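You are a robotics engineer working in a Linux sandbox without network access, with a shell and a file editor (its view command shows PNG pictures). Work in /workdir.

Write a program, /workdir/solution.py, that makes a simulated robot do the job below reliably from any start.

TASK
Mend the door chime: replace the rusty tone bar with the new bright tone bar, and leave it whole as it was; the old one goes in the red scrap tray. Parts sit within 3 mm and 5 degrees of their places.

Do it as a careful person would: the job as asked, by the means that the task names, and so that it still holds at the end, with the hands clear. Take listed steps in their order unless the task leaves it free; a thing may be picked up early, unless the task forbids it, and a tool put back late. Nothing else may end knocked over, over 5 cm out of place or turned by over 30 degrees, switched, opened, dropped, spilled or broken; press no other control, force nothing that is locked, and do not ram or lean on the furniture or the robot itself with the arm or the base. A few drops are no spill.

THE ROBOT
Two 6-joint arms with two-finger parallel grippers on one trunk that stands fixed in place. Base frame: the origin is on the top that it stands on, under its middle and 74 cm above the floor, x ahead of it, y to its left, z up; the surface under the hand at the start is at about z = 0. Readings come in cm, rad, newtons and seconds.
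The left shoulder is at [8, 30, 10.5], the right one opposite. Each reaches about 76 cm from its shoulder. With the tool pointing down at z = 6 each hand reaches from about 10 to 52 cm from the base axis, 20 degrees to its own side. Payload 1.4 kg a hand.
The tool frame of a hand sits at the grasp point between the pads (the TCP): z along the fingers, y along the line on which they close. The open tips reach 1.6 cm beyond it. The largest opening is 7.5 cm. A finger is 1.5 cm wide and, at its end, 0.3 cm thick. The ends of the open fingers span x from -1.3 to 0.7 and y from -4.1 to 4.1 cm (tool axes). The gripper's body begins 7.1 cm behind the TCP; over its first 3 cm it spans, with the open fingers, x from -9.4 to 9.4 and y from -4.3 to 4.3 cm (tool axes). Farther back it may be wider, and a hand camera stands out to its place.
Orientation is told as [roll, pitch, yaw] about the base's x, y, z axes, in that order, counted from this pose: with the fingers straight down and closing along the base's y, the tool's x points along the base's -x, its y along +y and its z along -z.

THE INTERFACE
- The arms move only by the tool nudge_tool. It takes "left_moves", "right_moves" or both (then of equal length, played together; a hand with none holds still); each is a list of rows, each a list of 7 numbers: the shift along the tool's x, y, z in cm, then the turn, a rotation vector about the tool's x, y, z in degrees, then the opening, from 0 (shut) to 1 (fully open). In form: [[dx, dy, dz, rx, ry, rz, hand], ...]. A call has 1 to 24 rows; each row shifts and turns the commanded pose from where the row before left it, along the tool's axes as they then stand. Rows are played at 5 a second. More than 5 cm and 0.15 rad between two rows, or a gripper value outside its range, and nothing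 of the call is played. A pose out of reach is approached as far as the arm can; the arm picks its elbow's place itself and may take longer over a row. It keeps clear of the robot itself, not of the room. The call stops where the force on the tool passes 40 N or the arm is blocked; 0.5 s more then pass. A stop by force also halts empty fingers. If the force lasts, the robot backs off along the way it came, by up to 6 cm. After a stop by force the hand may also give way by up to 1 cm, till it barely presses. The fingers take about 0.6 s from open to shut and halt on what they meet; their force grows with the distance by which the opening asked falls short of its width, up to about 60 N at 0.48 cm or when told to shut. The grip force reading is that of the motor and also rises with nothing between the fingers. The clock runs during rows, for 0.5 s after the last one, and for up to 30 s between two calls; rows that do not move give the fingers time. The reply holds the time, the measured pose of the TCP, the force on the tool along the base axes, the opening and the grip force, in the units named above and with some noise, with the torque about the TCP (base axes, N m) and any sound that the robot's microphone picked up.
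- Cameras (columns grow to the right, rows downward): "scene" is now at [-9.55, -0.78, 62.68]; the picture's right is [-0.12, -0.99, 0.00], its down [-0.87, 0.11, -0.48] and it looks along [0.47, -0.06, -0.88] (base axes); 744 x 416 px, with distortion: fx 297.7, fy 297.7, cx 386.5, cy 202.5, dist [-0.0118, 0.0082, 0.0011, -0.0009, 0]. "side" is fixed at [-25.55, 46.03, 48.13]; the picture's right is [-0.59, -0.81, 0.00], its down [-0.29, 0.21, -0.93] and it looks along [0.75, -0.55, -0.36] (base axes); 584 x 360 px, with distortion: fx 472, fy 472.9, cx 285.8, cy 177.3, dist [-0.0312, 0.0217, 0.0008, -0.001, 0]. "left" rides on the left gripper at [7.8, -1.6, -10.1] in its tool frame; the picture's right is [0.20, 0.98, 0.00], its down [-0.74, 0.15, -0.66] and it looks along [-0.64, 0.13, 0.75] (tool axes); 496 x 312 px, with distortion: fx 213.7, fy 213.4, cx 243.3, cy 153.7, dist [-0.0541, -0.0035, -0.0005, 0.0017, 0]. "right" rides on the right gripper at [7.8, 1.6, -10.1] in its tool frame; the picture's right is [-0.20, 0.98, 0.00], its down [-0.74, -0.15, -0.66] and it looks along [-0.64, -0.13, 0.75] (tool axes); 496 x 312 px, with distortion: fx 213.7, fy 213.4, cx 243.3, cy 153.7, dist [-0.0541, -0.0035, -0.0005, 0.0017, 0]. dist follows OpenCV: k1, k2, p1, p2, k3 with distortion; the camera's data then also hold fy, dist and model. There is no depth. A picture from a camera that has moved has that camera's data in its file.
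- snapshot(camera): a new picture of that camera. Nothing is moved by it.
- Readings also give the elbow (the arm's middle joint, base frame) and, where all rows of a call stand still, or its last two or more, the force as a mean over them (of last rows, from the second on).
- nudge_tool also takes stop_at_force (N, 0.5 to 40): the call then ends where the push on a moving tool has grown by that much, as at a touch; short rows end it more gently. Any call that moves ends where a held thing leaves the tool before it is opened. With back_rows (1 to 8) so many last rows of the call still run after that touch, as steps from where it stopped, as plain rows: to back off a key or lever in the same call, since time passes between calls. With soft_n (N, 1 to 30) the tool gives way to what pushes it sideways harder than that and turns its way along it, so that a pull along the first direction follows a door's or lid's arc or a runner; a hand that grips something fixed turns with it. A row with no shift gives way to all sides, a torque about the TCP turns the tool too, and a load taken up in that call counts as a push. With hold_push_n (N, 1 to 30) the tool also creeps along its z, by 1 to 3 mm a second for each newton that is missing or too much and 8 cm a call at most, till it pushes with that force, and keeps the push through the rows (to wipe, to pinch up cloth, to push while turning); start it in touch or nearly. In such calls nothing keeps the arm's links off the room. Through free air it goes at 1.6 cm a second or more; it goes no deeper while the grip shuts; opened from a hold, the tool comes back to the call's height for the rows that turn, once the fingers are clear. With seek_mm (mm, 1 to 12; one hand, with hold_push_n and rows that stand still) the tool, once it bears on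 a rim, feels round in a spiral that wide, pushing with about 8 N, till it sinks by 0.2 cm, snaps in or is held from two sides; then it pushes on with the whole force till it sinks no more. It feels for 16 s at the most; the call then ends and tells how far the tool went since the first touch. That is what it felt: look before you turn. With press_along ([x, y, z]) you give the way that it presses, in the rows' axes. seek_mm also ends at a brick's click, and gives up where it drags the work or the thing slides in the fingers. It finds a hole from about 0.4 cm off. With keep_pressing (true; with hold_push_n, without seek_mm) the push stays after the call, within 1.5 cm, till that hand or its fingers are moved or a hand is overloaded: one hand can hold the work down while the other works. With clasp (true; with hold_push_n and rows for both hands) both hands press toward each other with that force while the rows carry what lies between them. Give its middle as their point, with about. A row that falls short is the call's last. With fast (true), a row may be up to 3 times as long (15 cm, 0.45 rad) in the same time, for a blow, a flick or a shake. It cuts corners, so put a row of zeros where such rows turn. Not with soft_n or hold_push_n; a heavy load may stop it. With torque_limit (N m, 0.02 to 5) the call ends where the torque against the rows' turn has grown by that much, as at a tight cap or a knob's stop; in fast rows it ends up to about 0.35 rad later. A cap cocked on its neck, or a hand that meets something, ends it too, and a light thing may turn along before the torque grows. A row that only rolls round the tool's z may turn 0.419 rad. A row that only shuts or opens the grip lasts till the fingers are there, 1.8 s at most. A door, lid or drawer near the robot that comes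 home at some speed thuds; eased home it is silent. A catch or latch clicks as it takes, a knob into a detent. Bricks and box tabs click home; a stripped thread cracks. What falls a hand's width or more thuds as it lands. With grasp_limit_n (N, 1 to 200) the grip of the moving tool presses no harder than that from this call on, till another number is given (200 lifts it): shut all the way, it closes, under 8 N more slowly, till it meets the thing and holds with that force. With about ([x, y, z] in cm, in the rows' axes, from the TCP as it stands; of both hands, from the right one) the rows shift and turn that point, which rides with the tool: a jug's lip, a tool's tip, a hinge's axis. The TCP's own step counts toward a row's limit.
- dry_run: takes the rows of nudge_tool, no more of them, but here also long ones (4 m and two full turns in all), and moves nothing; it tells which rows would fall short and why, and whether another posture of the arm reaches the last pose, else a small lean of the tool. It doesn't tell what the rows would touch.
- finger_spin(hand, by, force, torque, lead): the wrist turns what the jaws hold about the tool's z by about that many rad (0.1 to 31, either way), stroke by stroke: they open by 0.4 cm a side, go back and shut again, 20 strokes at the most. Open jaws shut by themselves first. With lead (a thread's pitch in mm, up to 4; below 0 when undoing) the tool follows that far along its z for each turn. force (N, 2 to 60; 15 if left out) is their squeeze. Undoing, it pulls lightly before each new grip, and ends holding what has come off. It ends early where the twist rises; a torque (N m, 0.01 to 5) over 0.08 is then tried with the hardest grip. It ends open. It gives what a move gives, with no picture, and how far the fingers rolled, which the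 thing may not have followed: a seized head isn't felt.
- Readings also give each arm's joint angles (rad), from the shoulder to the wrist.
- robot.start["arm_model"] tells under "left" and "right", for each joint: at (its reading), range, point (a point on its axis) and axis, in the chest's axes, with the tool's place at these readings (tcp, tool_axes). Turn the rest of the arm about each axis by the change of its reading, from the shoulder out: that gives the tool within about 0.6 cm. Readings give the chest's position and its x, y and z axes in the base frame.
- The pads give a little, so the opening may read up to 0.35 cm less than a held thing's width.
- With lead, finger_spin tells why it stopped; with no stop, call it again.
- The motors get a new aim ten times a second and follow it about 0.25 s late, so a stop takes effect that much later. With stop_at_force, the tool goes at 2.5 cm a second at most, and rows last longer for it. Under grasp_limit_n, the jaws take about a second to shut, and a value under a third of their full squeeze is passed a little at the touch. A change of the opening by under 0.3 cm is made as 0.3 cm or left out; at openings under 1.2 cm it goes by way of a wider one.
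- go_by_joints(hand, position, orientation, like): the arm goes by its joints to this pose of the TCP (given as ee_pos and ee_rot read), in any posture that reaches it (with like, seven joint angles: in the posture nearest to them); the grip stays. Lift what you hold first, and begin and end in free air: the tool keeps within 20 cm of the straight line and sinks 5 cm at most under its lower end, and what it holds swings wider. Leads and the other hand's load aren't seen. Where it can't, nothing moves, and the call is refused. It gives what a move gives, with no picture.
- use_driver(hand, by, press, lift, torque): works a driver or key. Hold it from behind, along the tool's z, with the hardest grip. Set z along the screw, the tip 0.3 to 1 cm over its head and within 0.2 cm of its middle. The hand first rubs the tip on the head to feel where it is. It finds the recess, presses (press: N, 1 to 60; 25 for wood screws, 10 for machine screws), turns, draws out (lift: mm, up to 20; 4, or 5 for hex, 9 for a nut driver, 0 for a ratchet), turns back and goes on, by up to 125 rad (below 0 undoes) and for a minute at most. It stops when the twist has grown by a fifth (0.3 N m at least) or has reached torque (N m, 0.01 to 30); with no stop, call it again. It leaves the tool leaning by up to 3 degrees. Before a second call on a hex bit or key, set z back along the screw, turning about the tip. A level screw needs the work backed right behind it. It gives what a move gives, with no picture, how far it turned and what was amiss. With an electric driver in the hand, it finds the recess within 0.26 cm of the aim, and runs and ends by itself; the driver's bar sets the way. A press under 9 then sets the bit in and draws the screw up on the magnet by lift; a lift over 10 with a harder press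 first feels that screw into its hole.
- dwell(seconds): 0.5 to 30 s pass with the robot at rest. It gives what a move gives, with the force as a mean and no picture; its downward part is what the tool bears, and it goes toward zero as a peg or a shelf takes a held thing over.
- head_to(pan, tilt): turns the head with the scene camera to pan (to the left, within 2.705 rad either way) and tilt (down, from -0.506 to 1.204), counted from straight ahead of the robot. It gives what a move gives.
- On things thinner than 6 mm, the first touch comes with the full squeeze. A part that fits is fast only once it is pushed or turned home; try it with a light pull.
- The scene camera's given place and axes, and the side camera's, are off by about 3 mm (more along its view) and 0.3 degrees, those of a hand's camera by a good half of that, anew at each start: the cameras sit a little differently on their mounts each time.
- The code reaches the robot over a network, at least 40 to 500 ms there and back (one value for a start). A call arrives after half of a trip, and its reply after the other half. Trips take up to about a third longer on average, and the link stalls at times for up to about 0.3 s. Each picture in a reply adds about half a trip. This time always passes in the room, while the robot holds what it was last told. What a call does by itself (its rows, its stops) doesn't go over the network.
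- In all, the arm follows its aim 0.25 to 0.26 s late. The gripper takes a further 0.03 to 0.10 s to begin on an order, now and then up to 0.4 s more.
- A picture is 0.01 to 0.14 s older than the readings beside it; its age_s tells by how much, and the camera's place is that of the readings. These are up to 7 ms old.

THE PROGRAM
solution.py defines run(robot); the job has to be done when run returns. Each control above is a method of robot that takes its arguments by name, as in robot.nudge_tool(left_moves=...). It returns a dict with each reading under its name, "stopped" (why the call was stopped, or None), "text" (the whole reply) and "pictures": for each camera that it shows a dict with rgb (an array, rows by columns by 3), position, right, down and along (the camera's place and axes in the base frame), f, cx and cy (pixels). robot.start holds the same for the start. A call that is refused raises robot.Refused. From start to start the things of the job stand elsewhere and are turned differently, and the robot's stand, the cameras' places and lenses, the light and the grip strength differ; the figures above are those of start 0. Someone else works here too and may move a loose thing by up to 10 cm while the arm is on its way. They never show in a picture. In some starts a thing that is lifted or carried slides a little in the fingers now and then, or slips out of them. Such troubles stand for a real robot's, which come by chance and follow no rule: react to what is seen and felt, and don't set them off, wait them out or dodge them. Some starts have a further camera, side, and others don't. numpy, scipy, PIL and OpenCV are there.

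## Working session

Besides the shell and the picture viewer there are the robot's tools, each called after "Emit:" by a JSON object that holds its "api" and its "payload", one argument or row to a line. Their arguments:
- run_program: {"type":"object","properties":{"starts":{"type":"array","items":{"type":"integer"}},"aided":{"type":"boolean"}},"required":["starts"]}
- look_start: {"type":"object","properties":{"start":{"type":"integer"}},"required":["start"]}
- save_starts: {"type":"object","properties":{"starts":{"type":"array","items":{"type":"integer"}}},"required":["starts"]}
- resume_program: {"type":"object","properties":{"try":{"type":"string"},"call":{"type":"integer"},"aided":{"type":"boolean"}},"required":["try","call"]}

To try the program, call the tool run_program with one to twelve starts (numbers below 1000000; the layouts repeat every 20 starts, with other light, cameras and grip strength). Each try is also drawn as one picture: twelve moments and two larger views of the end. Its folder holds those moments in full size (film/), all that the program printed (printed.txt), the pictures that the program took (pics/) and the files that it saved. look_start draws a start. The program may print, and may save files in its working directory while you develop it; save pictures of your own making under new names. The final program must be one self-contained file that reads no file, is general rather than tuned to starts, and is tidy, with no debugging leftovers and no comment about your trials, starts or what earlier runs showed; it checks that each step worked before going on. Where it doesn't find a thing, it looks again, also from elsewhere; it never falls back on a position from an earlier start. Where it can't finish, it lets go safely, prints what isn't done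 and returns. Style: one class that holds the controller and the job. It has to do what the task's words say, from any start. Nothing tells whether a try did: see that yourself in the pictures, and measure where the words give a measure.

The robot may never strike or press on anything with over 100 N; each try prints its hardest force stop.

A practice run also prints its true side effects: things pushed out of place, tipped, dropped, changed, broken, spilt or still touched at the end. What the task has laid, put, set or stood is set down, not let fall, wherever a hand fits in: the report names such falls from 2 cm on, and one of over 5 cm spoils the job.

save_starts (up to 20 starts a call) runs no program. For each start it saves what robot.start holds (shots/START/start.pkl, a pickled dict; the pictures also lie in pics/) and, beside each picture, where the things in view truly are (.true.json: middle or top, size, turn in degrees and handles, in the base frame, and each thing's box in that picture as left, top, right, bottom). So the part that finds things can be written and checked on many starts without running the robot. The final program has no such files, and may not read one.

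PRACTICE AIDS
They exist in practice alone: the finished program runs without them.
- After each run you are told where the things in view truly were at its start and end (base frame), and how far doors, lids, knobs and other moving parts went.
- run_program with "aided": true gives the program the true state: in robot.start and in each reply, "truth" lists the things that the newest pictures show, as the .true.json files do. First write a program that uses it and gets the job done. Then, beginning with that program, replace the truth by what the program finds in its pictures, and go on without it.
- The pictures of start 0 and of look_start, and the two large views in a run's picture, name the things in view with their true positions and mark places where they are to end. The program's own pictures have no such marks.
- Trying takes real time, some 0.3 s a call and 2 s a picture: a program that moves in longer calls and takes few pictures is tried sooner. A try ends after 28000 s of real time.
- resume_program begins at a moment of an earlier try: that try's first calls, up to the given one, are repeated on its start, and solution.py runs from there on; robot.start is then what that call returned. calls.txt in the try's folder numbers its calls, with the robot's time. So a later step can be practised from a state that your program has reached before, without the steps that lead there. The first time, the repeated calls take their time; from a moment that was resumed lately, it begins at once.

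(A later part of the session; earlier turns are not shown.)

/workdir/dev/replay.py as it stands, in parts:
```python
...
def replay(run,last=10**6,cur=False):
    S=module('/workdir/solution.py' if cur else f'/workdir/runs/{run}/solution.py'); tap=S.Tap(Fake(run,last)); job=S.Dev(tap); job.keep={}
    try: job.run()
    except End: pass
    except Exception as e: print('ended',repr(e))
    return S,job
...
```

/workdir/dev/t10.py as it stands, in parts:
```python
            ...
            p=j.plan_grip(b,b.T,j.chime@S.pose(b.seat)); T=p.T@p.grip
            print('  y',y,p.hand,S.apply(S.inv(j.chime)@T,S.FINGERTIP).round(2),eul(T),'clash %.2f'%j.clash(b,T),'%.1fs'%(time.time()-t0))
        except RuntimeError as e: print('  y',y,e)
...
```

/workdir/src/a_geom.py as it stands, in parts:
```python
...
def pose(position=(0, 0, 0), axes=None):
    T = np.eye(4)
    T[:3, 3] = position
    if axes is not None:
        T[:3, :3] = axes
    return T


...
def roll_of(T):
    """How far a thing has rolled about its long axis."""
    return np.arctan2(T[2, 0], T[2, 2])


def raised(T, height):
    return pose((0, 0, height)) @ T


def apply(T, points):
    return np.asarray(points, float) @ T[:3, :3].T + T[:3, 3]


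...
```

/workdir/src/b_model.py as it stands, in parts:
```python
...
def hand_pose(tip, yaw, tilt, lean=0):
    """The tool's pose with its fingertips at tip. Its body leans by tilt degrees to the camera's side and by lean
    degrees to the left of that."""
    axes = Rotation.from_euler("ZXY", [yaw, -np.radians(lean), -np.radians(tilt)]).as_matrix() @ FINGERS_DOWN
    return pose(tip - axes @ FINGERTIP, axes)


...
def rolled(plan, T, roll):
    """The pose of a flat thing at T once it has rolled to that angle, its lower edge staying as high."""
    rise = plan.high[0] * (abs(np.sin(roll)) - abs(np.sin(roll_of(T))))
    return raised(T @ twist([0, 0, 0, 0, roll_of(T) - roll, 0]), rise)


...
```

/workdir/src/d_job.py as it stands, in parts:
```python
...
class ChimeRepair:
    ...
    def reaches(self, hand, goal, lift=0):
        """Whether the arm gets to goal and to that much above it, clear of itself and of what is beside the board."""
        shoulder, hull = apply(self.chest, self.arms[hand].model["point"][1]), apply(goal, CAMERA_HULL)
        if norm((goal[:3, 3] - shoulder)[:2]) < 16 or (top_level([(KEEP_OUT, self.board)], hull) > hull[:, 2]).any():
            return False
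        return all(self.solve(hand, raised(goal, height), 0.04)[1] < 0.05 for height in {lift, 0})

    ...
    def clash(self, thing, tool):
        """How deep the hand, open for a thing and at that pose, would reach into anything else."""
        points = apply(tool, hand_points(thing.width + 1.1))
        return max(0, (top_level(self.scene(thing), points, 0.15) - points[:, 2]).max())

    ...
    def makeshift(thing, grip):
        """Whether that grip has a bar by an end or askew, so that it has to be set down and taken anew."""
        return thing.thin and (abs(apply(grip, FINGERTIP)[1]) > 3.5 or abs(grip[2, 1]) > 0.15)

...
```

```bash
cd /workdir; cat src/a_geom.py src/b_model.py
```

```text
"""Mend the door chime: cover off, keepers off, rusty bar to the scrap tray, then all back with the bright bar.

Lengths are in cm, poses are 4 x 4 matrices in the base frame. Things are found by fitting the edges of simple
solid models to the pictures; the same fits keep correcting the arms' readings.
"""
from itertools import product
from types import SimpleNamespace as Record

import cv2
import numpy as np
from numpy.linalg import inv, norm
from scipy.optimize import linprog
from scipy.spatial.transform import Rotation

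# ------------------------------------------------------------------------------------------------ geometry

FINGERS_DOWN = np.diag([-1.0, 1.0, -1.0])


def pose(position=(0, 0, 0), axes=None):
    T = np.eye(4)
    T[:3, 3] = position
    if axes is not None:
        T[:3, :3] = axes
    return T


def flat_pose(position=(0, 0, 0), yaw=0.0):
    return pose(position, Rotation.from_euler("z", yaw).as_matrix())


def yaw_of(T):
    """Heading of a thing, told by its long (y) axis."""
    return np.arctan2(-T[0, 1], T[1, 1])


def lean_of(T):
    """Angle in degrees between a thing's z axis and the vertical."""
    return np.degrees(np.arccos(np.clip(T[2, 2], -1, 1)))


def roll_of(T):
    """How far a thing has rolled about its long axis."""
    return np.arctan2(T[2, 0], T[2, 2])


def raised(T, height):
    return pose((0, 0, height)) @ T


def apply(T, points):
    return np.asarray(points, float) @ T[:3, :3].T + T[:3, 3]


def twist(x):
    """The pose for a shift x[:3] and a rotation vector x[3:]."""
    return pose(x[:3], Rotation.from_rotvec(x[3:]).as_matrix())


def untwist(T):
    return np.r_[T[:3, 3], Rotation.from_matrix(T[:3, :3]).as_rotvec()]


def gap(A, B, lever=10):
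    """How far two poses differ, with each rad of turn counted as that many cm."""
    return norm(untwist(inv(A) @ B) * np.repeat([1, lever], 3))


def between(A, B, share):
    """A pose on the way between two tool poses; the hand never turns through facing backward."""
    a, b = (Rotation.from_matrix(T[:3, :3] @ FINGERS_DOWN).as_euler("ZXY") for T in (A, B))
    axes = Rotation.from_euler("ZXY", a + share * (b - a)).as_matrix() @ FINGERS_DOWN
    return pose(A[:3, 3] + share * (B - A)[:3, 3], axes)


def crossing(eyes, points):
    """The point nearest to the lines from each eye through its point."""
    sights = (points - eyes) / norm(points - eyes, axis=1)[:, None]
    across = np.eye(3) - sights[:, :, None] * sights[:, None] * 0.999
    return np.linalg.solve(across.sum(0), np.einsum("nij,nj->i", across, points))


def spread(shifts, degrees):
    """Covariance of a twist from its standard deviations."""
    return np.diag(np.r_[shifts, np.radians(degrees)] ** 2)


# -------------------------------------------------------------------------------------------------- models

TABLE, WOOD, SLATE, CREAM = (70, 100, 140), (165, 132, 82), (62, 74, 72), (175, 175, 163)
WHITE, RUBBER, BRASS, RUST = (195, 195, 200), (42, 42, 46), (125, 88, 18), (105, 55, 28)
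STEEL, ZINC, RED, LABEL = (185, 188, 210), (125, 125, 130), (160, 28, 38), (185, 180, 150)


def block(half_x, half_y, z, colour, at=(0, 0), top=1.0, foot=0.0, shiny=False):
    """A box; top and foot weigh its upper edges and, where a side is in view, its lower ones.

    A shiny solid may show lighter or darker than what lies behind it.
    """
    return Record(low=np.array([at[0] - half_x, at[1] - half_y, z[0]], float), radius=0.0, top=top, foot=foot,
                  high=np.array([at[0] + half_x, at[1] + half_y, z[1]], float), colour=np.array(colour, float),
                  shiny=shiny)


def post(radius, z, colour, at=(0, 0), top=1.0, foot=0.0, shiny=False):
    """An upright cylinder; one of no height stands for a hole."""
    solid = block(radius, radius, z, colour, at, top, foot, shiny)
    solid.radius = radius
    return solid


def shifted(body, by):
    return [Record(**{**vars(solid), "low": solid.low + by, "high": solid.high + by}) for solid in body]


def corners(solid):
    return np.array(list(product(*zip(solid.low, solid.high))))


BOARD_TOP, PLATE_TOP, BASE_TOP, BAR_SEAT, PIN_TOP = 1.2, 1.9, 2.5, 3.6, 5.05
BAR_THICKNESS, BAR_X, PIN_Y, COVER_SEAT, COVER_ROOF, TRAY_FLOOR = 0.3, -4.0, 4.0, 2.0, 4.2, 0.3
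KEEPER_SEAT, KEEPER_MIDDLE, RESTS = BAR_SEAT + BAR_THICKNESS, np.array([0, 0, 0.75]), (-2.5, -25.5, 2.0)
TURNING_PLACES, HANDOVER_PLACE = [(5, -23, BOARD_TOP), (9, -23, BOARD_TOP)], (0, 5.3, BASE_TOP)
UNDER_PLUNGERS = (2.3, 2.2, 4.0)  # within this of the chime's origin, the solenoid's plungers are overhead

# The repair board and the chime that stands on it. Their origin is on the table under the chime's middle, with y
# along the bars.
BOARD = [
    block(60, 90, (-1, 0), TABLE, top=0),
    block(13.2, 34.9, (0, BOARD_TOP), WOOD, (4, 0), top=0.5),
    *(block(2.45, 0.35, (BOARD_TOP, RESTS[2]), WOOD, (RESTS[0], RESTS[1] + y), top=0) for y in (-2.2, 2.2)),
    block(1.0, 6.0, (BOARD_TOP, BOARD_TOP + 0.01), LABEL, (-7.85, -26.5), top=0),
]
KEEP_OUT = [block(13, 12, (0, 14), TABLE, (10, -50.5)), block(10, 24, (0, 27), TABLE, (28, 0))]  # not the job's
CHIME = [
    block(6.0, 9.47, (PLATE_TOP, BASE_TOP), CREAM),
    block(8.5, 14.5, (BOARD_TOP, PLATE_TOP), SLATE),
    block(2.5, 0.9, (PLATE_TOP, 2.8), BRASS, (0, -12.6), top=0.2),
    post(0.5, (2.8, 3.3), WHITE, (0, -12.6), top=0),
    block(1.3, 2.8, (BASE_TOP, 5.0), ZINC, top=0),
    block(1.1, 8.0, (BAR_SEAT, KEEPER_SEAT), BRASS, (-BAR_X, 0)),
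    *(post(0.78, (KEEPER_SEAT, 5.3), RUBBER, (-BAR_X, y), top=0.3) for y in (-PIN_Y, PIN_Y)),
    *(post(0.72, (BASE_TOP, BAR_SEAT), RUBBER, (BAR_X, y), top=0) for y in (-PIN_Y, PIN_Y)),
    *(post(0.3, (BAR_SEAT, PIN_TOP), ZINC, (BAR_X, y), top=0) for y in (-PIN_Y, PIN_Y)),
]

# The loose things, each with its origin in the middle of its underside.
COVER = [
    block(6.43, 9.92, (0, COVER_ROOF), WHITE, top=0.4),
    block(1.8, 6.9, (COVER_ROOF, 5.6), WHITE, top=0),
    block(0.3, 6.0, (5.6, 5.62), BRASS),
    *(block(0.12, 8.5, (COVER_ROOF, COVER_ROOF + 0.01), RUBBER, (side * (2.8 + 0.8 * i), 0))
      for side in (-1, 1) for i in range(4)),
]
KEEPER = [post(0.78, (0, 1.4), RUBBER, foot=0.7)]
BAR_HOLES = [post(0.38, (BAR_THICKNESS, BAR_THICKNESS + 0.01), RUBBER, (0, y), top=0.4, shiny=True)
             for y in (-PIN_Y, PIN_Y)]
RUSTY_BAR = [block(1.1, 6.75, (0, BAR_THICKNESS), RUST, foot=0.6), *BAR_HOLES]
BRIGHT_BAR = [block(1.1, 6.75, (0, BAR_THICKNESS), STEEL, shiny=True), *BAR_HOLES]
TRAY = [
    block(5.35, 8.3, (0, TRAY_FLOOR), RED, top=0),
    *(block(0.15, 8.3, (0, 2.9), RED, (x, 0), foot=0.3) for x in (-5.2, 5.2)),
    *(block(5.35, 0.15, (0, 2.9), RED, (0, y), foot=0.3) for y in (-8.15, 8.15)),
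]

# The hand, in the tool frame. The finger is the one at +y, measured from its gripping face.
FINGERTIP = np.array([0.2, 0.0, 1.6])
FINGER_EDGES = np.array([[(0.70, 0.31, 1.06), (0.69, 0.64, -0.75)], [(0.69, 0.88, -1.56), (0.67, 2.11, -4.47)],
                         [(-3.90, 0.12, -2.28), (-1.60, -0.02, 0.20)]])
FINGER_HULL = np.array([(0.7, 0, 1.6), (-0.3, 0, 1.6), (0.7, 0.3, 1.55), (-0.3, 0.3, 1.55), (0.7, 0.5, 0.3),
                        (-1.6, 0, 0.2), (0.7, 0.8, -1), (-3.3, 0.1, -1.7), (0.7, 2.5, -5.3), (0.7, 2.5, -7),
                        (0.7, 0, -7), (-5.0, 0.1, -3.6), (-4.4, 2.5, -6.3), (-9.4, 0.1, -7.4), (-9.4, 2.5, -8)])
PALM_HULL = np.array(list(product((-3, 0.8), (-4.8, 4.8), (-6.4, -9))))
CAMERA_HULL = np.array(list(product((6.5, 9.4), (-3.5, 0, 3.5), (-8.5, -12))))
TILTS = range(-35, 36, 10)  # degrees by which it may lean with the fingertips just over a flat top


def fingers(width):
    return [(FINGER_HULL + [0, width / 2, 0]) * [1, side, 1] for side in (-1, 1)]


def hand_points(width):
    """Points of the hand that may meet something first."""
    pairs = np.triu_indices(len(FINGER_HULL))
    return np.vstack([CAMERA_HULL, *((hull[:, None] + hull)[pairs] / 2 for hull in fingers(width))])


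def hand_pose(tip, yaw, tilt, lean=0):
    """The tool's pose with its fingertips at tip. Its body leans by tilt degrees to the camera's side and by lean
    degrees to the left of that."""
    axes = Rotation.from_euler("ZXY", [yaw, -np.radians(lean), -np.radians(tilt)]).as_matrix() @ FINGERS_DOWN
    return pose(tip - axes @ FINGERTIP, axes)


def top_level(scene, points, grow=0.0):
    """The height of the highest solid within grow of each point's place; scene holds (body, pose)."""
    level = np.zeros(points.shape[:-1])
    for body, T in scene:
        back = flat_pose(yaw=-yaw_of(T))
        places = points[..., :2] @ back[:2, :2].T
        for solid in body:
            box = apply(back @ T, corners(solid))
            inside = ((places > box.min(0)[:2] - grow) & (places < box.max(0)[:2] + grow)).all(-1)
            level = np.maximum(level, inside * box[:, 2].max())
    return level


def in_work_area(board, points):
    x, y, _ = np.moveaxis(apply(inv(board), points), -1, 0)
    return (-30 < x) & (x < 16) & (abs(y) < 37)


def at_rest(plan, scene, T):
    """How a flat thing with that solid's outline comes to lie on the scene when it is let down at T."""
    half = plan.high[:2]
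    rim = np.array(list(product(*(np.linspace(-0.9 * size, 0.9 * size, 2 * int(size) + 1) for size in half), [0])))
    rim = rim[(abs(rim[:, :2]) > half - 1.5).any(1)]
    level = top_level(scene, apply(T, rim), 0.15)
    x, y, z = linprog([0, 0, 1], -rim - [0, 0, 1], -level, bounds=[(-0.5, 0.5), (-0.5, 0.5), (0, None)]).x
    return flat_pose((*T[:2, 3], z), yaw_of(T)) @ twist([0, 0, 0, np.arcsin(y), -np.arcsin(x), 0])


def rolled(plan, T, roll):
    """The pose of a flat thing at T once it has rolled to that angle, its lower edge staying as high."""
    rise = plan.high[0] * (abs(np.sin(roll)) - abs(np.sin(roll_of(T))))
    return raised(T @ twist([0, 0, 0, 0, roll_of(T) - roll, 0]), rise)


def keeper_pose(middle, bearing, lean):
    """The pose of a keeper whose closed end leans by that many degrees toward the bearing."""
    return pose(middle, Rotation.from_euler("ZY", [bearing, np.radians(lean)]).as_matrix()) @ pose(-KEEPER_MIDDLE)


def keeper_poses(middle, count):
    """A keeper standing, and lying along that many bearings."""
    return [keeper_pose(middle, 0, 0), *(keeper_pose(middle, i * np.pi / count, 90) for i in range(count))]
```

```bash
cd /workdir; tail -n +95 runs/029_start21/log.txt | awk '!/ see / || (/ see / && $7>0.85)' | grep -v " look " | cut -c1-175 | sed -n 1,140p
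```

```text
 91 120.0 sink r tip [-3.88 -0.06 3.93] lead [-0.08 -0.03 -0.21] F [-0.1 -0.5 1.0] w 3.29 off [0.11 -0.05 0.51]
 92 120.9 sink r tip [-4.05 -0.08 3.47] lead [0.00 0.05 -0.17] F [0.5 0.0 -0.2] w 3.29 off [-0.05 -0.07 0.05]
 93 121.9 gripped r tip [-4.03 -0.07 3.45] lead [-0.01 0.04 -0.14] F [-1.1 -0.6 1.2] w 2.08 
 95 123.6 pull r tip [-4.15 -0.09 3.67] lead [0.09 0.01 0.31] F [-0.7 -0.6 -0.6] w 2.08 -0.6 0.4
 96 124.9 pull r tip [-4.14 -0.10 4.18] lead [0.13 0.01 0.50] F [0.0 -0.3 -0.4] w 2.08 -0.4 0.3
 97 125.9 move r tip [-4.11 -0.20 4.84] lead [0.16 -0.03 0.43] F [0.2 -0.4 -1.8] w 2.08 thing [-4.11 -0.05 5.00][-0.5 0.4 0.3] off [-0.06 -0.04 -0.64]
 98 127.4 move r tip [-3.46 0.62 5.52] lead [0.09 0.04 -0.07] F [0.4 -0.3 -0.5] w 2.08 thing [-3.47 0.77 5.69][-0.5 -0.3 0.5] off [0.00 -0.12 -0.11]
 98 127.4 DROP r tip [-3.46 0.62 5.52] lead [0.09 0.04 -0.07] F [0.4 -0.3 -0.5] w 2.08 thing [-3.47 0.77 5.69][-0.5 -0.3 0.5] rusty bar
100 129.8 MISHAP the rusty bar slipped out of the fingers
102 132.3 move r tip [-3.48 1.05 8.75] lead [0.09 -0.01 0.37] F [0.4 -0.1 -1.1] w 1.09 off [0.01 -0.07 -0.56]
103 134.2 move r tip [-3.44 -1.70 13.84] lead [0.06 -0.11 -0.01] F [-0.3 0.1 -0.2] w 7.47 off [0.05 0.04 -0.16]
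104 134.2 see rusty bar sc 0.90 sup 35 at [-2.21 0.49 3.59][-2.5 -30.9 0.5] x [-0.04 -0.54 -0.92][-2.5 -0.9 -0.0]
104 134.2 see rusty bar sc 0.87 sup 36 at [-2.21 0.51 3.56][-2.4 -30.6 0.4] x [-0.03 -1.00 -0.95][-2.4 -0.6 -0.0]
104 134.2 see rusty bar sc 0.93 sup 35 at [-2.19 0.57 3.44][-1.9 -30.5 0.4] x [-0.02 -1.98 -1.07][-2.0 -0.5 0.1]
104 134.2 see rusty bar sc 0.89 sup 35 at [-2.21 0.47 3.63][-2.7 -31.0 0.5] x [-0.04 -0.08 -0.87][-2.7 -1.0 -0.0]
104 134.2 see rusty bar sc 1.00 sup 9 at [4.36 1.93 3.16][-3.3 -0.4 -0.7] x [0.15 -1.28 -0.74][-3.3 -0.4 -0.5]
105 139.2 move r tip [-1.98 5.42 5.68] lead [-0.11 0.03 -0.08] F [0.5 -0.9 -0.1] w 3.76 off [0.18 -0.13 -0.09]
106 139.2 see rusty bar sc 0.87 sup 30 at [-2.19 0.62 3.39][-1.9 -30.3 0.4] x [0.01 0.05 -0.05][0.0 0.2 0.0]
107 141.4 move r tip [-1.96 5.49 3.58] lead [-0.17 0.11 -0.07] F [-0.3 -0.3 1.3] w 3.76 off [0.20 -0.10 -0.10]
112 145.2 settled r tip [-2.21 5.67 3.80] lead [0.08 -0.06 0.29] F [-0.8 0.1 -0.4] w 3.27 off [0.00 0.13 0.09]
113 146.3 sink r tip [-2.22 5.55 3.41] lead [0.10 -0.02 0.09] F [0.6 -0.5 0.5] w 3.27 off [-0.02 0.01 1.16]
114 147.4 sink r tip [-2.17 5.57 3.01] lead [0.06 -0.03 -0.10] F [0.2 -0.1 0.3] w 3.27 off [0.03 0.02 0.75]
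115 148.4 sink r tip [-2.21 5.54 2.92] lead [0.08 -0.02 -0.61] F [-0.2 -0.3 5.7] w 3.27 off [-0.01 -0.01 0.66]
116 149.5 sink r tip [-2.20 5.53 2.92] lead [0.07 -0.01 -1.15] F [0.0 1.0 8.6] w 3.29 off [0.00 -0.02 0.67]
118 152.0 gripped r tip [-2.25 5.54 2.93] lead [0.14 -0.00 -0.18] F [-0.7 0.2 -0.1] w 0.23 
120 156.6 move r tip [-2.34 14.48 3.07] lead [0.19 0.03 0.04] F [-0.9 -0.5 -0.7] w 0.23 thing [-1.89 9.47 4.08][-1.0 -89.9 1.6] off [-0.03 -0.09 -0.17]
120 156.6 MISHAP the rusty bar is badly held and has to be taken anew
121 161.4 move r tip [-14.33 31.13 1.40] lead [-0.35 -0.07 0.08] F [-0.4 0.6 0.1] w 0.23 thing [-13.73 26.04 1.77][2.5 -71.0 -3.0] off [0.01 -0.74 -0.37]
122 161.4 see rusty bar sc 1.00 sup 25 at [-13.75 26.17 2.06][2.6 -70.7 -2.6] x [-0.16 -0.02 0.19][-0.5 0.5 0.3]
123 162.8 sink r tip [-14.46 30.94 0.53] lead [-0.12 0.39 0.49] F [0.2 0.3 -1.0] w 0.23 thing [-14.02 25.86 1.21][0.8 -69.7 -1.6] off [-0.28 -0.89 1.31]
124 163.8 sink r tip [-14.21 31.62 1.67] lead [-0.16 0.06 -0.96] F [-0.2 -2.5 1.3] w 0.23 thing [-13.81 26.51 2.18][2.4 -70.5 -3.1] off [-0.05 -0.26 2.45]
125 164.7 sink r tip [-14.27 31.60 1.47] lead [-0.07 0.25 -1.17] F [-0.3 -1.9 2.6] w 0.23 thing [-13.87 26.50 2.01][2.1 -70.3 -3.0] off [-0.10 -0.27 2.25]
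126 165.5 sink r tip [-14.22 31.83 2.13] lead [-0.04 0.23 -2.19] F [0.7 -2.8 5.8] w 0.23 thing [-13.82 26.72 2.59][3.0 -70.6 -3.5] off [-0.07 -0.07 2.91]
127 166.4 sink r tip [-14.65 30.80 0.49] lead [0.41 1.24 -1.10] F [0.6 -1.0 3.0] w 0.23 thing [-14.24 25.72 1.23][-0.0 -68.9 -1.6] off [-0.44 -1.01 1.28]
128 167.2 MISHAP the right hand was stopped
129 168.1 sink r tip [-14.33 31.50 0.22] lead [-0.31 -0.53 -0.07] F [0.7 0.7 7.9] w 0.24 thing [-13.94 26.40 0.81][1.3 -69.5 -2.7] off [0.30 0.52 1.92]
130 169.2 sink r tip [-13.44 33.44 2.88] lead [-1.36 -2.65 -2.83] F [0.6 0.4 9.6] w 0.23 thing [-13.10 28.30 2.88][7.3 -72.5 -7.2] off [1.10 2.28 4.56]
131 170.2 sink r tip [-13.59 33.10 2.80] lead [-1.51 -2.61 -3.14] F [2.7 -0.6 11.7] w 0.23 thing [-13.26 27.96 2.78][7.4 -72.2 -7.4] off [0.96 1.93 4.48]
132 171.3 sink r tip [-14.32 31.64 1.00] lead [-1.11 -1.51 -1.88] F [1.1 -3.6 8.8] w 0.23 thing [-13.98 26.51 1.27][4.4 -70.7 -5.4] off [0.28 0.55 2.69]
133 172.3 sink r tip [-14.39 31.43 0.85] lead [-1.24 -1.61 -2.13] F [1.9 0.3 10.6] w 0.23 thing [-14.05 26.30 1.12][4.4 -70.7 -5.4] off [0.21 0.35 2.54]
134 173.2 sink r tip [-14.39 31.41 0.83] lead [-1.37 -1.81 -2.48] F [3.3 -0.4 10.7] w 0.23 thing [-14.06 26.27 1.04][4.9 -71.1 -5.9] off [0.20 0.30 2.51]
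135 174.0 sink r tip [-14.44 31.40 0.79] lead [-1.46 -2.01 -2.83] F [3.2 -0.9 13.2] w 0.23 thing [-14.12 26.26 0.98][5.1 -71.2 -6.1] off [0.14 0.29 2.48]
138 178.2 move r tip [-15.43 32.00 2.28] lead [-0.11 -0.54 1.71] F [0.2 -0.6 -0.8] w 3.33 off [0.12 0.52 -1.76]
139 179.3 MISHAP the right hand met something on its way
141 186.7 move r tip [-3.58 -29.63 11.63] lead [-0.14 -0.57 0.48] F [0.0 0.0 -0.2] w 3.33 off [0.06 0.63 -0.76]
142 190.3 move l tip [-14.06 29.45 13.94] lead [0.06 -0.08 0.03] F [0.4 1.0 -0.2] w 7.50 off [-0.06 0.08 -0.06]
143 190.3 see rusty bar sc 1.00 sup 46 at [-13.93 26.16 -0.07][-0.1 -1.4 9.2] x [0.05 -0.23 -0.07][-0.2 -1.4 -0.6]
143 190.3 see rusty bar sc 1.00 sup 46 at [-13.93 26.16 -0.07][-0.1 -1.4 9.2] x [0.05 -0.23 -0.07][-0.2 -1.4 -0.6]
143 190.3 see rusty bar sc 1.00 sup 23 at [-13.92 26.08 -0.25][-0.9 -1.0 9.2] x [0.04 1.70 -0.25][-0.9 -0.9 -0.6]
143 190.3 see rusty bar sc 1.00 sup 46 at [-13.93 26.17 -0.04][0.1 -1.5 9.2] x [0.05 -2.21 -0.04][-0.0 -1.5 -0.6]
143 190.3 see rusty bar sc 1.00 sup 41 at [-13.92 26.10 -0.20][-0.5 -1.2 9.2] x [0.01 1.30 -0.20][-0.6 -1.1 -0.6]
143 190.3 see rusty bar sc 1.00 sup 46 at [-13.93 26.16 -0.07][-0.0 -1.5 9.2] x [0.01 -0.64 -0.07][-0.2 -1.5 -0.6]
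143 190.3 see rusty bar sc 1.00 sup 46 at [-13.93 26.17 -0.05][0.0 -1.5 9.2] x [-0.13 -1.76 -0.05][-0.1 -1.5 -0.6]
143 190.3 see rusty bar sc 1.00 sup 47 at [-13.93 26.15 -0.09][-0.2 -1.3 9.2] x [-0.13 0.22 -0.09][-0.3 -1.3 -0.6]
144 196.9 move l tip [-3.57 55.67 12.17] lead [0.18 -0.02 0.19] F [-0.6 -0.6 -0.5] w 7.50 off [-0.19 0.05 -0.22]
146 203.5 move r tip [-13.67 26.49 2.98] lead [-0.04 -0.34 0.15] F [1.2 1.6 0.6] w 3.83 off [0.24 0.33 -0.24]
147 203.5 see rusty bar sc 0.99 sup 56 at [-13.98 26.41 0.23][0.1 -1.2 9.7] x [-0.01 0.26 0.32][0.2 0.1 0.6]
148 205.7 move r tip [-13.69 26.57 1.02] lead [-0.22 -0.14 0.11] F [0.7 2.4 0.9] w 3.83 off [0.28 0.15 -0.21]
149 205.7 see rusty bar sc 0.96 sup 64 at [-13.93 26.46 0.26][-0.1 -1.2 9.7] x [0.06 0.04 0.03][-0.1 0.0 -0.0]
152 209.1 settled r tip [-13.90 26.53 1.13] lead [-0.20 -0.23 0.72] F [1.2 0.0 -0.8] w 3.33 off [0.02 0.07 -0.13]
153 210.1 sink r tip [-13.88 26.44 0.69] lead [-0.24 -0.19 0.56] F [0.4 0.6 -0.4] w 3.33 off [0.05 -0.02 0.89]
154 211.2 sink r tip [-13.93 26.52 0.59] lead [-0.23 -0.26 0.06] F [0.8 -0.5 2.5] w 3.33 off [0.00 0.06 0.79]
155 212.2 sink r tip [-13.95 26.52 0.60] lead [-0.21 -0.30 -0.54] F [0.5 0.3 4.5] w 3.33 off [-0.02 0.06 0.80]
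157 214.5 gripped r tip [-13.96 26.50 0.62] lead [-0.17 -0.25 0.48] F [-0.5 -0.4 0.5] w 2.08 
158 214.5 see rusty bar sc 0.93 sup 45 at [-13.91 26.49 0.26][-0.0 -1.2 9.7] x [0.03 0.03 0.00][0.0 0.0 0.0]
159 218.1 move r tip [-2.34 25.97 4.51] lead [0.14 -0.04 0.87] F [1.7 1.7 0.2] w 2.08 thing [-2.34 25.95 4.15][-1.5 0.5 0.0] off [-0.11 0.05 -1.04]
161   STOP stopped in row 17 (right hand): the held thing left the tool; the commanded pose is now the measured one
161 222.8 MISHAP the rusty bar slipped out of the fingers
163 225.3 move r tip [-3.47 3.85 10.16] lead [0.06 -0.02 0.21] F [0.6 0.0 0.0] w 1.09 off [0.03 -0.05 -0.40]
164 226.7 move r tip [-3.29 0.75 13.62] lead [-0.05 0.06 0.21] F [-0.2 0.1 -0.5] w 7.47 off [0.17 -0.12 -0.38]
165 226.7 see rusty bar sc 0.93 sup 15 at [-10.47 10.09 0.02][-0.9 0.5 0.1] x [0.00 0.24 0.02][-0.9 0.5 0.3]
166 232.4 move r tip [-10.25 9.98 4.63] lead [-0.10 0.04 -1.42] F [0.1 -1.4 10.8] w 3.76 off [0.19 -0.12 1.29]
167 232.4 see rusty bar sc 0.91 sup 34 at [-10.48 10.01 0.12][-0.6 0.6 0.6] x [-0.02 -0.08 0.10][0.3 0.0 0.5]
168 234.4 move r tip [-10.25 9.92 4.58] lead [-0.12 0.10 -3.28] F [-1.7 -5.5 21.6] w 3.76 off [0.19 -0.13 3.22]
169 235.9 MISHAP the right hand met something on its way
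171 238.4 move r tip [-10.12 9.91 8.15] lead [0.07 0.02 0.37] F [0.8 -0.4 -0.5] w 4.88 off [0.01 0.01 -0.50]
172 240.0 move r tip [-10.23 10.03 4.61] lead [-0.15 -0.04 -1.27] F [0.4 -0.2 9.3] w 3.76 off [0.23 0.03 1.16]
174 242.2 move r tip [-10.25 10.01 4.60] lead [-0.11 -0.06 -3.26] F [-1.5 -4.9 20.4] w 3.78 off [0.18 0.04 3.19]
175 243.6 MISHAP the right hand met something on its way
177 246.2 move r tip [-10.24 10.05 8.14] lead [-0.01 0.00 0.42] F [0.0 -0.3 -1.2] w 4.88 off [0.10 0.02 -0.55]
178 247.7 move r tip [-10.16 10.10 4.59] lead [-0.21 -0.18 -1.19] F [-0.5 -1.6 11.3] w 3.76 off [0.29 0.16 1.09]
180 249.8 move r tip [-10.24 10.10 4.58] lead [0.01 -0.18 -3.23] F [-0.8 -4.8 21.8] w 3.78 off [0.07 0.16 3.16]
181 251.3 MISHAP the right hand met something on its way
183 253.8 move r tip [-9.96 10.12 8.25] lead [-0.09 -0.06 0.31] F [-1.2 -0.8 -0.1] w 4.88 off [0.20 0.05 -0.44]
184 255.9 move r tip [-10.06 10.13 4.59] lead [-0.18 -0.23 -1.19] F [0.0 -1.0 8.7] w 3.76 off [0.26 0.21 1.08]
186 258.1 move r tip [-10.11 10.15 4.57] lead [0.02 -0.27 -3.22] F [-2.0 -5.3 21.5] w 3.78 off [0.04 0.24 3.15]
187 259.6 MISHAP the right hand met something on its way
189 261.9 move r tip [-9.73 10.40 7.91] lead [-0.10 -0.06 0.62] F [-0.2 -0.2 0.7] w 4.88 off [0.21 0.06 -0.76]
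190 266.4 move r tip [-3.50 -30.01 12.08] lead [-0.20 -0.24 0.04] F [-0.5 0.4 0.0] w 4.88 off [0.13 0.27 -0.31]
```

```bash
cd /workdir; awk '$1>=195' runs/029_start28/log.txt | awk '!/ see / || (/ see / && $7>0.85)' | grep -v " look " | cut -c1-175 | sed -n 1,50p; ls runs/029_start28 runs/029_start28/film
```

```text
195 252.4 sink r tip [-2.14 -25.68 2.72] lead [-0.17 -0.11 -0.08] F [-0.5 -0.4 0.4] w 3.27 off [0.29 0.02 0.98]
196 253.4 sink r tip [-2.30 -25.69 2.14] lead [-0.21 -0.11 -0.10] F [-0.2 1.0 0.3] w 3.27 off [0.13 0.02 0.40]
197 254.2 sink r tip [-2.51 -25.66 1.76] lead [-0.09 -0.16 -0.04] F [1.1 -1.2 0.4] w 3.27 off [-0.08 0.05 0.01]
198 255.2 gripped r tip [-2.54 -25.69 1.72] lead [-0.06 -0.12 0.00] F [0.5 -0.8 -0.3] w 2.11 
199 255.2 see bright bar sc 1.00 sup 53 at [-2.51 -25.69 2.03][-0.8 -0.1 -0.0] x [-0.06 0.02 -0.03][0.0 0.0 -0.1]
200 260.3 move r tip [-3.35 -3.11 5.64] lead [-0.06 -0.08 -0.24] F [-0.1 0.1 -0.2] w 2.11 thing [-3.35 -3.11 5.95][0.8 0.2 0.3] off [0.11 0.04 0.15]
200 260.3 DROP r tip [-3.35 -3.11 5.64] lead [-0.06 -0.08 -0.24] F [-0.1 0.1 -0.2] w 2.11 thing [-3.35 -3.11 5.95][0.8 0.2 0.3] bright bar
202 262.1 MISHAP the bright bar slipped out of the fingers
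204 264.7 move r tip [-3.38 -3.41 8.74] lead [-0.05 -0.05 0.33] F [-1.2 -1.1 -0.7] w 1.09 off [0.06 0.04 -0.45]
205 266.3 move r tip [-3.29 -6.36 13.81] lead [-0.22 -0.17 0.04] F [0.6 0.7 0.3] w 7.46 off [0.20 0.16 -0.19]
206 266.3 see bright bar sc 0.87 sup 34 at [-2.20 -2.61 2.60][1.2 -0.7 0.2] x [-0.02 -0.42 0.10][1.2 -0.7 0.1]
206 266.3 see bright bar sc 0.98 sup 47 at [-2.22 -3.25 3.52][-1.6 -27.8 0.3] x [-0.08 -1.02 -0.98][-12.7 2.9 -3.0]
206 266.3 see bright bar sc 0.88 sup 44 at [-2.25 -3.25 3.88][2.8 -29.3 -0.3] x [-0.01 0.98 -0.20][-9.2 0.3 -2.9]
206 266.3 see bright bar sc 0.98 sup 47 at [-2.24 -3.40 3.73][-2.3 -29.2 0.4] x [0.07 2.82 -0.09][-11.5 1.3 -2.7]
206 266.3 see bright bar sc 0.93 sup 14 at [-20.39 -1.12 4.03][0.3 -0.4 -2.1] x [1.60 0.92 -0.18][0.3 -0.4 -2.3]
206 266.3 see bright bar sc 0.86 sup 19 at [-22.34 -3.96 4.22][-1.8 -6.4 0.0] x [-0.37 0.08 0.01][-1.8 -6.4 -0.1]
206 266.3 see bright bar sc 0.98 sup 47 at [-2.22 -3.29 3.57][-1.9 -28.2 0.3] x [-0.03 -2.59 -0.93][-1.9 1.8 -0.3]
207 271.6 move r tip [-2.37 -5.46 6.39] lead [0.17 0.10 -0.21] F [-1.0 -1.0 -0.5] w 3.76 off [-0.14 -0.17 0.07]
208 271.6 see bright bar sc 0.97 sup 62 at [-2.23 -3.18 3.47][-1.8 -28.0 0.8] x [-0.01 0.11 -0.10][-0.1 0.2 0.4]
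209 274.7 move r tip [-2.12 -5.24 4.65] lead [-0.06 0.02 -0.63] F [-0.3 -0.6 2.8] w 3.76 off [0.09 -0.07 0.53]
210 274.7 see bright bar sc 0.96 sup 66 at [-2.22 -3.18 3.44][-1.7 -27.9 0.7] x [0.01 -0.00 -0.03][0.1 0.1 0.0]
214 279.4 MISHAP the right hand met something on its way
216 281.8 move r tip [-2.28 -5.34 8.00] lead [-0.01 -0.06 0.40] F [-0.1 -0.7 -0.5] w 4.36 off [0.03 0.04 -0.54]
217 285.1 move r tip [-2.03 -5.08 6.24] lead [-0.16 -0.11 -0.17] F [0.1 -0.1 0.2] w 3.76 off [0.17 0.10 0.06]
218 285.1 see bright bar sc 0.96 sup 64 at [-2.21 -3.16 3.47][-1.8 -27.4 0.8] x [0.01 0.01 0.03][-0.2 0.5 -0.0]
219 288.6 move r tip [-2.05 -5.05 5.10] lead [-0.11 -0.14 -1.07] F [-1.1 -0.2 6.1] w 3.76 off [0.13 0.10 0.97]
220 288.6 see bright bar sc 0.95 sup 65 at [-2.22 -3.15 3.42][-1.7 -27.4 0.6] x [-0.01 0.01 -0.05][0.2 0.0 -0.1]
222 291.1 MISHAP the right hand met something on its way
224 293.5 move r tip [-1.94 -4.91 8.49] lead [-0.17 -0.05 0.41] F [-0.2 0.2 -0.6] w 4.36 off [0.20 0.02 -0.54]
225 296.4 move r tip [-2.04 -4.90 6.29] lead [-0.14 -0.26 -0.21] F [0.7 0.1 0.8] w 3.76 off [0.16 0.25 0.11]
226 296.4 see bright bar sc 0.97 sup 65 at [-2.21 -3.14 3.43][-1.6 -27.2 0.7] x [0.01 0.01 0.01][0.0 0.3 0.0]
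227 299.8 move r tip [-2.01 -4.91 5.11] lead [-0.14 -0.26 -1.11] F [0.7 0.1 7.1] w 3.76 off [0.17 0.21 1.02]
228 299.8 see bright bar sc 0.92 sup 63 at [-2.21 -3.14 3.40][-1.5 -27.1 0.6] x [-0.00 0.01 -0.03][0.1 0.1 -0.0]
230 302.5 MISHAP the right hand met something on its way
232 304.9 move r tip [-1.95 -4.85 8.77] lead [-0.15 -0.09 0.26] F [-1.8 -0.6 -0.5] w 4.36 off [0.21 0.04 -0.38]
233 307.6 move r tip [-2.08 -4.98 6.16] lead [-0.07 -0.15 -0.10] F [-0.2 0.1 0.7] w 3.76 off [0.10 0.14 0.01]
234 307.6 see bright bar sc 0.96 sup 64 at [-2.20 -3.13 3.39][-1.4 -27.0 0.5] x [0.00 0.01 -0.01][0.1 0.1 -0.0]
235 311.2 move r tip [-2.15 -5.00 5.09] lead [0.05 -0.18 -1.14] F [1.2 1.8 8.3] w 3.76 off [0.04 0.11 1.05]
236 311.2 see bright bar sc 0.97 sup 66 at [-2.21 -3.13 3.37][-1.3 -27.0 0.5] x [-0.01 -0.01 -0.02][0.1 0.0 -0.0]
238 314.0 MISHAP the right hand met something on its way
240 316.4 move r tip [-2.25 -4.91 8.70] lead [-0.05 -0.09 0.31] F [-1.9 -1.2 -0.7] w 4.36 off [0.13 0.03 -0.46]
241 319.3 move r tip [-2.06 -4.83 6.08] lead [-0.10 -0.30 -0.06] F [-0.3 -0.5 -0.4] w 3.76 off [0.14 0.29 -0.04]
242 319.3 see bright bar sc 0.95 sup 63 at [-2.21 -3.10 3.38][-1.5 -26.8 0.6] x [0.01 0.03 0.02][-0.2 0.2 0.0]
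243 322.8 move r tip [-2.03 -4.94 5.14] lead [-0.07 -0.18 -1.18] F [1.0 1.6 7.2] w 3.76 off [0.14 0.14 1.09]
244 322.8 see bright bar sc 0.95 sup 65 at [-2.21 -3.12 3.37][-1.4 -26.8 0.5] x [-0.00 -0.01 -0.01][0.1 0.0 -0.1]
246 325.7 MISHAP the right hand met something on its way
248 327.9 move r tip [-1.75 -4.72 8.61] lead [-0.12 -0.15 0.43] F [-0.7 -1.9 -0.6] w 4.36 off [0.19 0.10 -0.58]
249 330.5 move r tip [-1.94 -4.89 6.12] lead [-0.21 -0.24 -0.09] F [0.7 0.1 1.1] w 3.76 off [0.25 0.22 -0.01]
250 330.5 see bright bar sc 0.96 sup 64 at [-2.20 -3.11 3.39][-1.4 -26.7 0.6] x [0.01 0.00 0.02][-0.1 0.1 0.1]
251 333.8 move r tip [-1.95 -4.93 5.10] lead [-0.17 -0.23 -1.15] F [1.2 1.0 8.7] w 3.76 off [0.23 0.17 1.05]
runs/029_start28:
calls.pkl
calls.txt
film
film.png
log.txt
pics
printed.txt
solution.py

runs/029_start28/film:
00_0s.png
01_24s.png
02_41s.png
03_68s.png
04_87s.png
05_109s.png
06_132s.png
07_168s.png
08_203s.png
09_244s.png
10_290s.png
11_343s.png
```

```bash
cd /workdir; awk '$1>=158 && $1<=162' runs/029_start21/log.txt | cut -c1-175; cat dev/replay.py | head -60; cat dev/exp_slot.py
```

```text
158 214.5 look right sc 0.00 sup 0 x [0.00 0.00 0.00][0.0 0.0 0.0] g [0.7 1.1 0.8]
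158 214.5 see rusty bar sc 0.93 sup 45 at [-13.91 26.49 0.26][-0.0 -1.2 9.7] x [0.03 0.03 0.00][0.0 0.0 0.0]
159 218.1 move r tip [-2.34 25.97 4.51] lead [0.14 -0.04 0.87] F [1.7 1.7 0.2] w 2.08 thing [-2.34 25.95 4.15][-1.5 0.5 0.0] off [-0.11 0.05 -1.04]
160 218.1 look right sc 0.06 sup 1 x [0.00 -0.00 0.00][0.0 0.0 0.0] g [0.7 0.8 0.9]
160 218.1 see rusty bar sc 0.49 sup 23 at [-2.13 26.09 4.37][0.2 0.1 0.2] x [0.04 -0.05 0.08][1.3 -0.0 0.2]
160 218.1 see scrap tray sc 0.30 sup 20 at [-2.13 25.72 1.08][-0.3 0.1 -1.6] x [0.08 -0.21 -0.12][-0.3 0.0 -1.3]
160 218.1 see scrap tray sc 0.22 sup 14 at [-0.66 21.38 4.71][-0.0 -0.0 -1.7] x [2.06 -0.05 -0.00][-0.0 -0.0 -1.5]
161   STOP stopped in row 17 (right hand): the held thing left the tool; the commanded pose is now the measured one
161 222.8 MISHAP the rusty bar slipped out of the fingers
"""replay.py RUN call call ... : replays a run with its own solution.py (or CUR=1: the current one) and draws these looks"""
import sys,os,pickle,importlib.util,numpy as np,cv2
sys.path.insert(0,'/workdir/dev'); from draw import *
def load(run):
    start,calls=pickle.load(open(f'/workdir/runs/{run}/calls.pkl','rb'))
    def fat(r):
        if isinstance(r,dict) and r.get('pictures'):
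            for p in r['pictures'].values(): p['rgb']=cv2.imdecode(p['rgb'],1)
        return r
    return fat(start),[(n,k,fat(r)) for n,k,r in calls]
def module(path):
    sp=importlib.util.spec_from_file_location('S',path); S=importlib.util.module_from_spec(sp); sp.loader.exec_module(S); return S
class End(BaseException): pass
class Fake:
    class Refused(Exception): pass
    def __init__(s,run,last): s.start,s.calls=load(run); s.i=0; s.last=last
    def __getattr__(s,name):
        def call(**kw):
            if s.i>=min(len(s.calls),s.last) or s.calls[s.i][0]!=name: raise End()
            s.i+=1; r=s.calls[s.i-1][2]
            if isinstance(r,str): raise s.Refused(r)
            return r
        return call
def replay(run,last=10**6,cur=False):
    S=module('/workdir/solution.py' if cur else f'/workdir/runs/{run}/solution.py'); tap=S.Tap(Fake(run,last)); job=S.Dev(tap); job.keep={}
    try: job.run()
    except End: pass
    except Exception as e: print('ended',repr(e))
    return S,job
if __name__=='__main__':
    run=sys.argv[1]; want=list(map(int,sys.argv[2:])); S,job=replay(run,max(want),os.environ.get('CUR'))
    sc=float(os.environ.get('SC',1.5)); ims=[]
    for n in want:
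        v,f=job.keep[n]; im=draw(S,v,[] if os.environ.get('RAW') else f,sc,str(n))
        if os.environ.get('CROP'):
            a=[int(int(x)*sc) for x in os.environ['CROP'].split(',')]; im=im[a[1]:a[3],a[0]:a[2]].copy(); cv2.putText(im,str(n),(3,14),0,.5,(0,255,255))
        ims.append(im)
    grid(ims,int(os.environ.get('NC',2)))
class Slot(Dev):
    def move(s,hand,*goals,step=1.0):
        arm=s.arms[hand]; t=arm.held
        if not hasattr(s,'rng'): s.rng=np.random.default_rng(SALT+int(abs(sum(s.robot.start['left_ee_pos'])*1000))); s.done=set()
        if t and len(goals)>2 and t.name.endswith('bar') and t.name not in s.done and not t.fallen:
            s.done.add(t.name)
            y=s.rng.uniform(0.8,4)*(1 if t is s.rusty else -1); x=-4+s.rng.uniform(0.45,0.8)
            g=s.chime@pose((x,y,5.8))@inv(t.in_hand)
            s.travel(hand,g)
            s.note('DROP',hand,t.name); arm.opening=t.width+1.2
            s.play(hand,[s.solve(hand,pose((0,0.5 if t is s.rusty else -0.5,0))@g)[0]],step)
            s.set_jaws(hand,0)
            raise RuntimeError('drop failed')
        super().move(hand,*goals,step=step)
Dev=Slot; SALT=0
```

```bash
cd /workdir; python dev/replay.py 029_start21 160 147 >/dev/null 2>&1; cp /tmp/a.png /tmp/b.png; python dev/replay.py 029_start28 210 220 >/dev/null 2>&1; echo ok
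```

```text
ok
```

View /tmp/b.png

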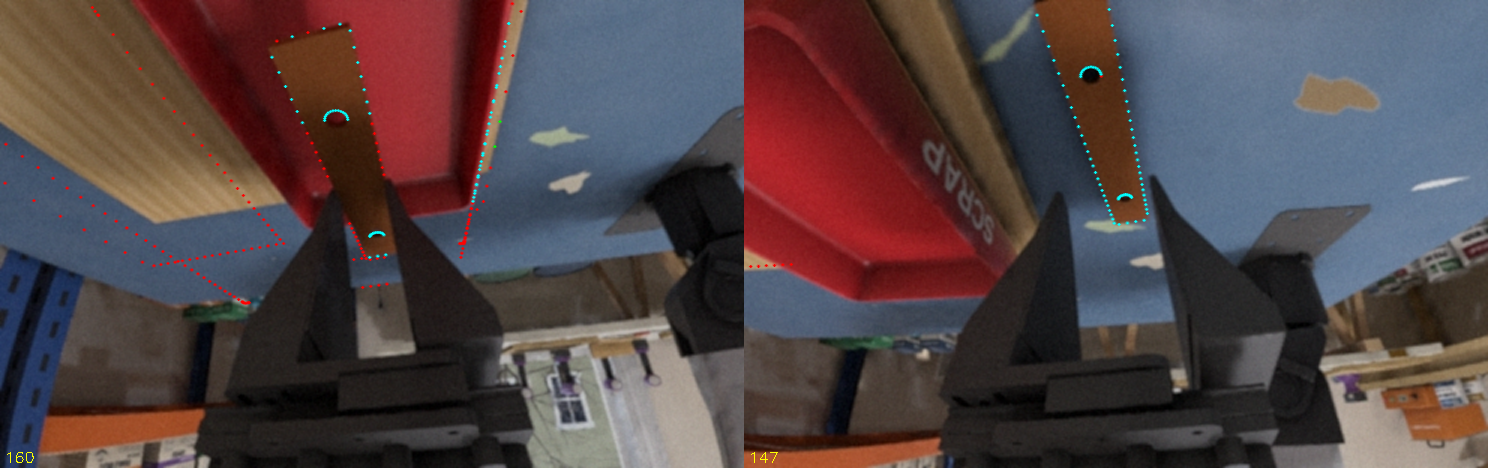

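View /tmp/a.png

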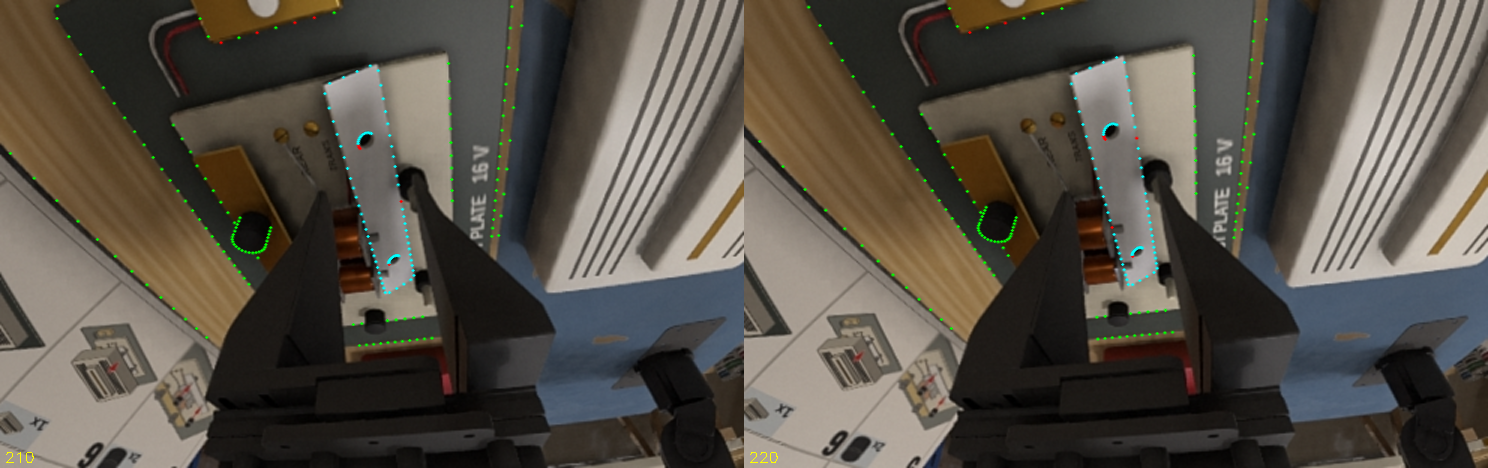

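```bash
cd /workdir; cat > /tmp/p.py <<'E'
import sys; sys.path.insert(0,'/workdir/dev')
from replay import *
S,job=replay('029_start28',208)
np.set_printoptions(precision=2,suppress=True,linewidth=150)
t=job.bright; T=t.T; print(S.apply(S.inv(job.chime),T[:3,3]), np.degrees(S.roll_of(T)))
target=job.chime@S.pose(t.seat)
for hand in ('right','left'):
  for along in range(-6,7):
    for tilt in (5,20):
        turned=T
        tip=np.array([0,along,t.grip_level+0.5*np.sin(np.radians(tilt))])
        up=S.hand_pose(tip,job.HEADING[hand],tilt)
        tool=S.rolled(t.plan,turned,0)@up
        cl=job.clash(t,tool)
        grip=S.inv(turned)@S.raised(tool,min(cl,0.35))
        ms=job.makeshift(t,grip)
        end=(t.parking if ms else target)@up
        print(hand,along,tilt,'clash %.2f'%cl,'cost %.0f'%(tilt+30*abs(along)**.5+100*cl+20*(hand=='left')),ms,job.reaches(hand,turned@grip,4),job.reaches(hand,end,4))
E
python /tmp/p.py 2>&1 | tail -56
```

```text
The right hand was stopped.
The right hand met something on its way.
The bright bar slipped out of the fingers.
[-2.23 -3.18  3.47] 27.991541400144264
right -6 5 clash 0.00 cost 78 True True False
right -6 20 clash 0.00 cost 93 True True False
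right -5 5 clash 0.00 cost 72 True True False
right -5 20 clash 0.00 cost 87 True True False
right -4 5 clash 0.00 cost 65 True True False
right -4 20 clash 0.00 cost 80 True True False
right -3 5 clash 0.55 cost 112 True True False
right -3 20 clash 0.00 cost 72 True True False
right -2 5 clash 1.57 cost 205 True True True
right -2 20 clash 1.19 cost 181 True True False
right -1 5 clash 2.37 cost 272 True True True
right -1 20 clash 2.24 cost 274 True True False
right 0 5 clash 2.43 cost 248 True True True
right 0 20 clash 2.43 cost 263 True True False
right 1 5 clash 2.41 cost 276 True True True
right 1 20 clash 2.41 cost 291 True True True
right 2 5 clash 2.45 cost 292 True True True
right 2 20 clash 2.45 cost 307 True True True
right 3 5 clash 2.48 cost 305 True True True
right 3 20 clash 2.48 cost 320 True True True
right 4 5 clash 2.51 cost 316 True True True
right 4 20 clash 2.52 cost 332 True True True
right 5 5 clash 2.55 cost 327 True False True
right 5 20 clash 2.55 cost 342 True True True
right 6 5 clash 2.58 cost 337 True False True
right 6 20 clash 2.58 cost 352 True True True
left -6 5 clash 0.00 cost 98 True False False
left -6 20 clash 0.00 cost 113 True True False
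left -5 5 clash 0.00 cost 92 True False False
left -5 20 clash 0.00 cost 107 True True False
left -4 5 clash 0.00 cost 85 True False False
left -4 20 clash 0.00 cost 100 True True False
left -3 5 clash 0.00 cost 77 True False False
left -3 20 clash 0.00 cost 92 True True False
left -2 5 clash 0.95 cost 162 True False False
left -2 20 clash 1.19 cost 201 True True False
left -1 5 clash 2.43 cost 298 True False False
left -1 20 clash 2.43 cost 313 True True False
left 0 5 clash 2.41 cost 266 True False False
left 0 20 clash 2.41 cost 281 True True False
left 1 5 clash 2.45 cost 300 True False False
left 1 20 clash 2.45 cost 315 True True False
left 2 5 clash 2.48 cost 315 True True False
left 2 20 clash 2.48 cost 330 True True False
left 3 5 clash 2.51 cost 328 True True False
left 3 20 clash 2.51 cost 343 True True False
left 4 5 clash 2.55 cost 340 True True False
left 4 20 clash 2.55 cost 355 True True False
left 5 5 clash 2.58 cost 350 True True False
left 5 20 clash 2.58 cost 365 True True False
left 6 5 clash 2.55 cost 354 True True False
left 6 20 clash 2.43 cost 356 True True False
```

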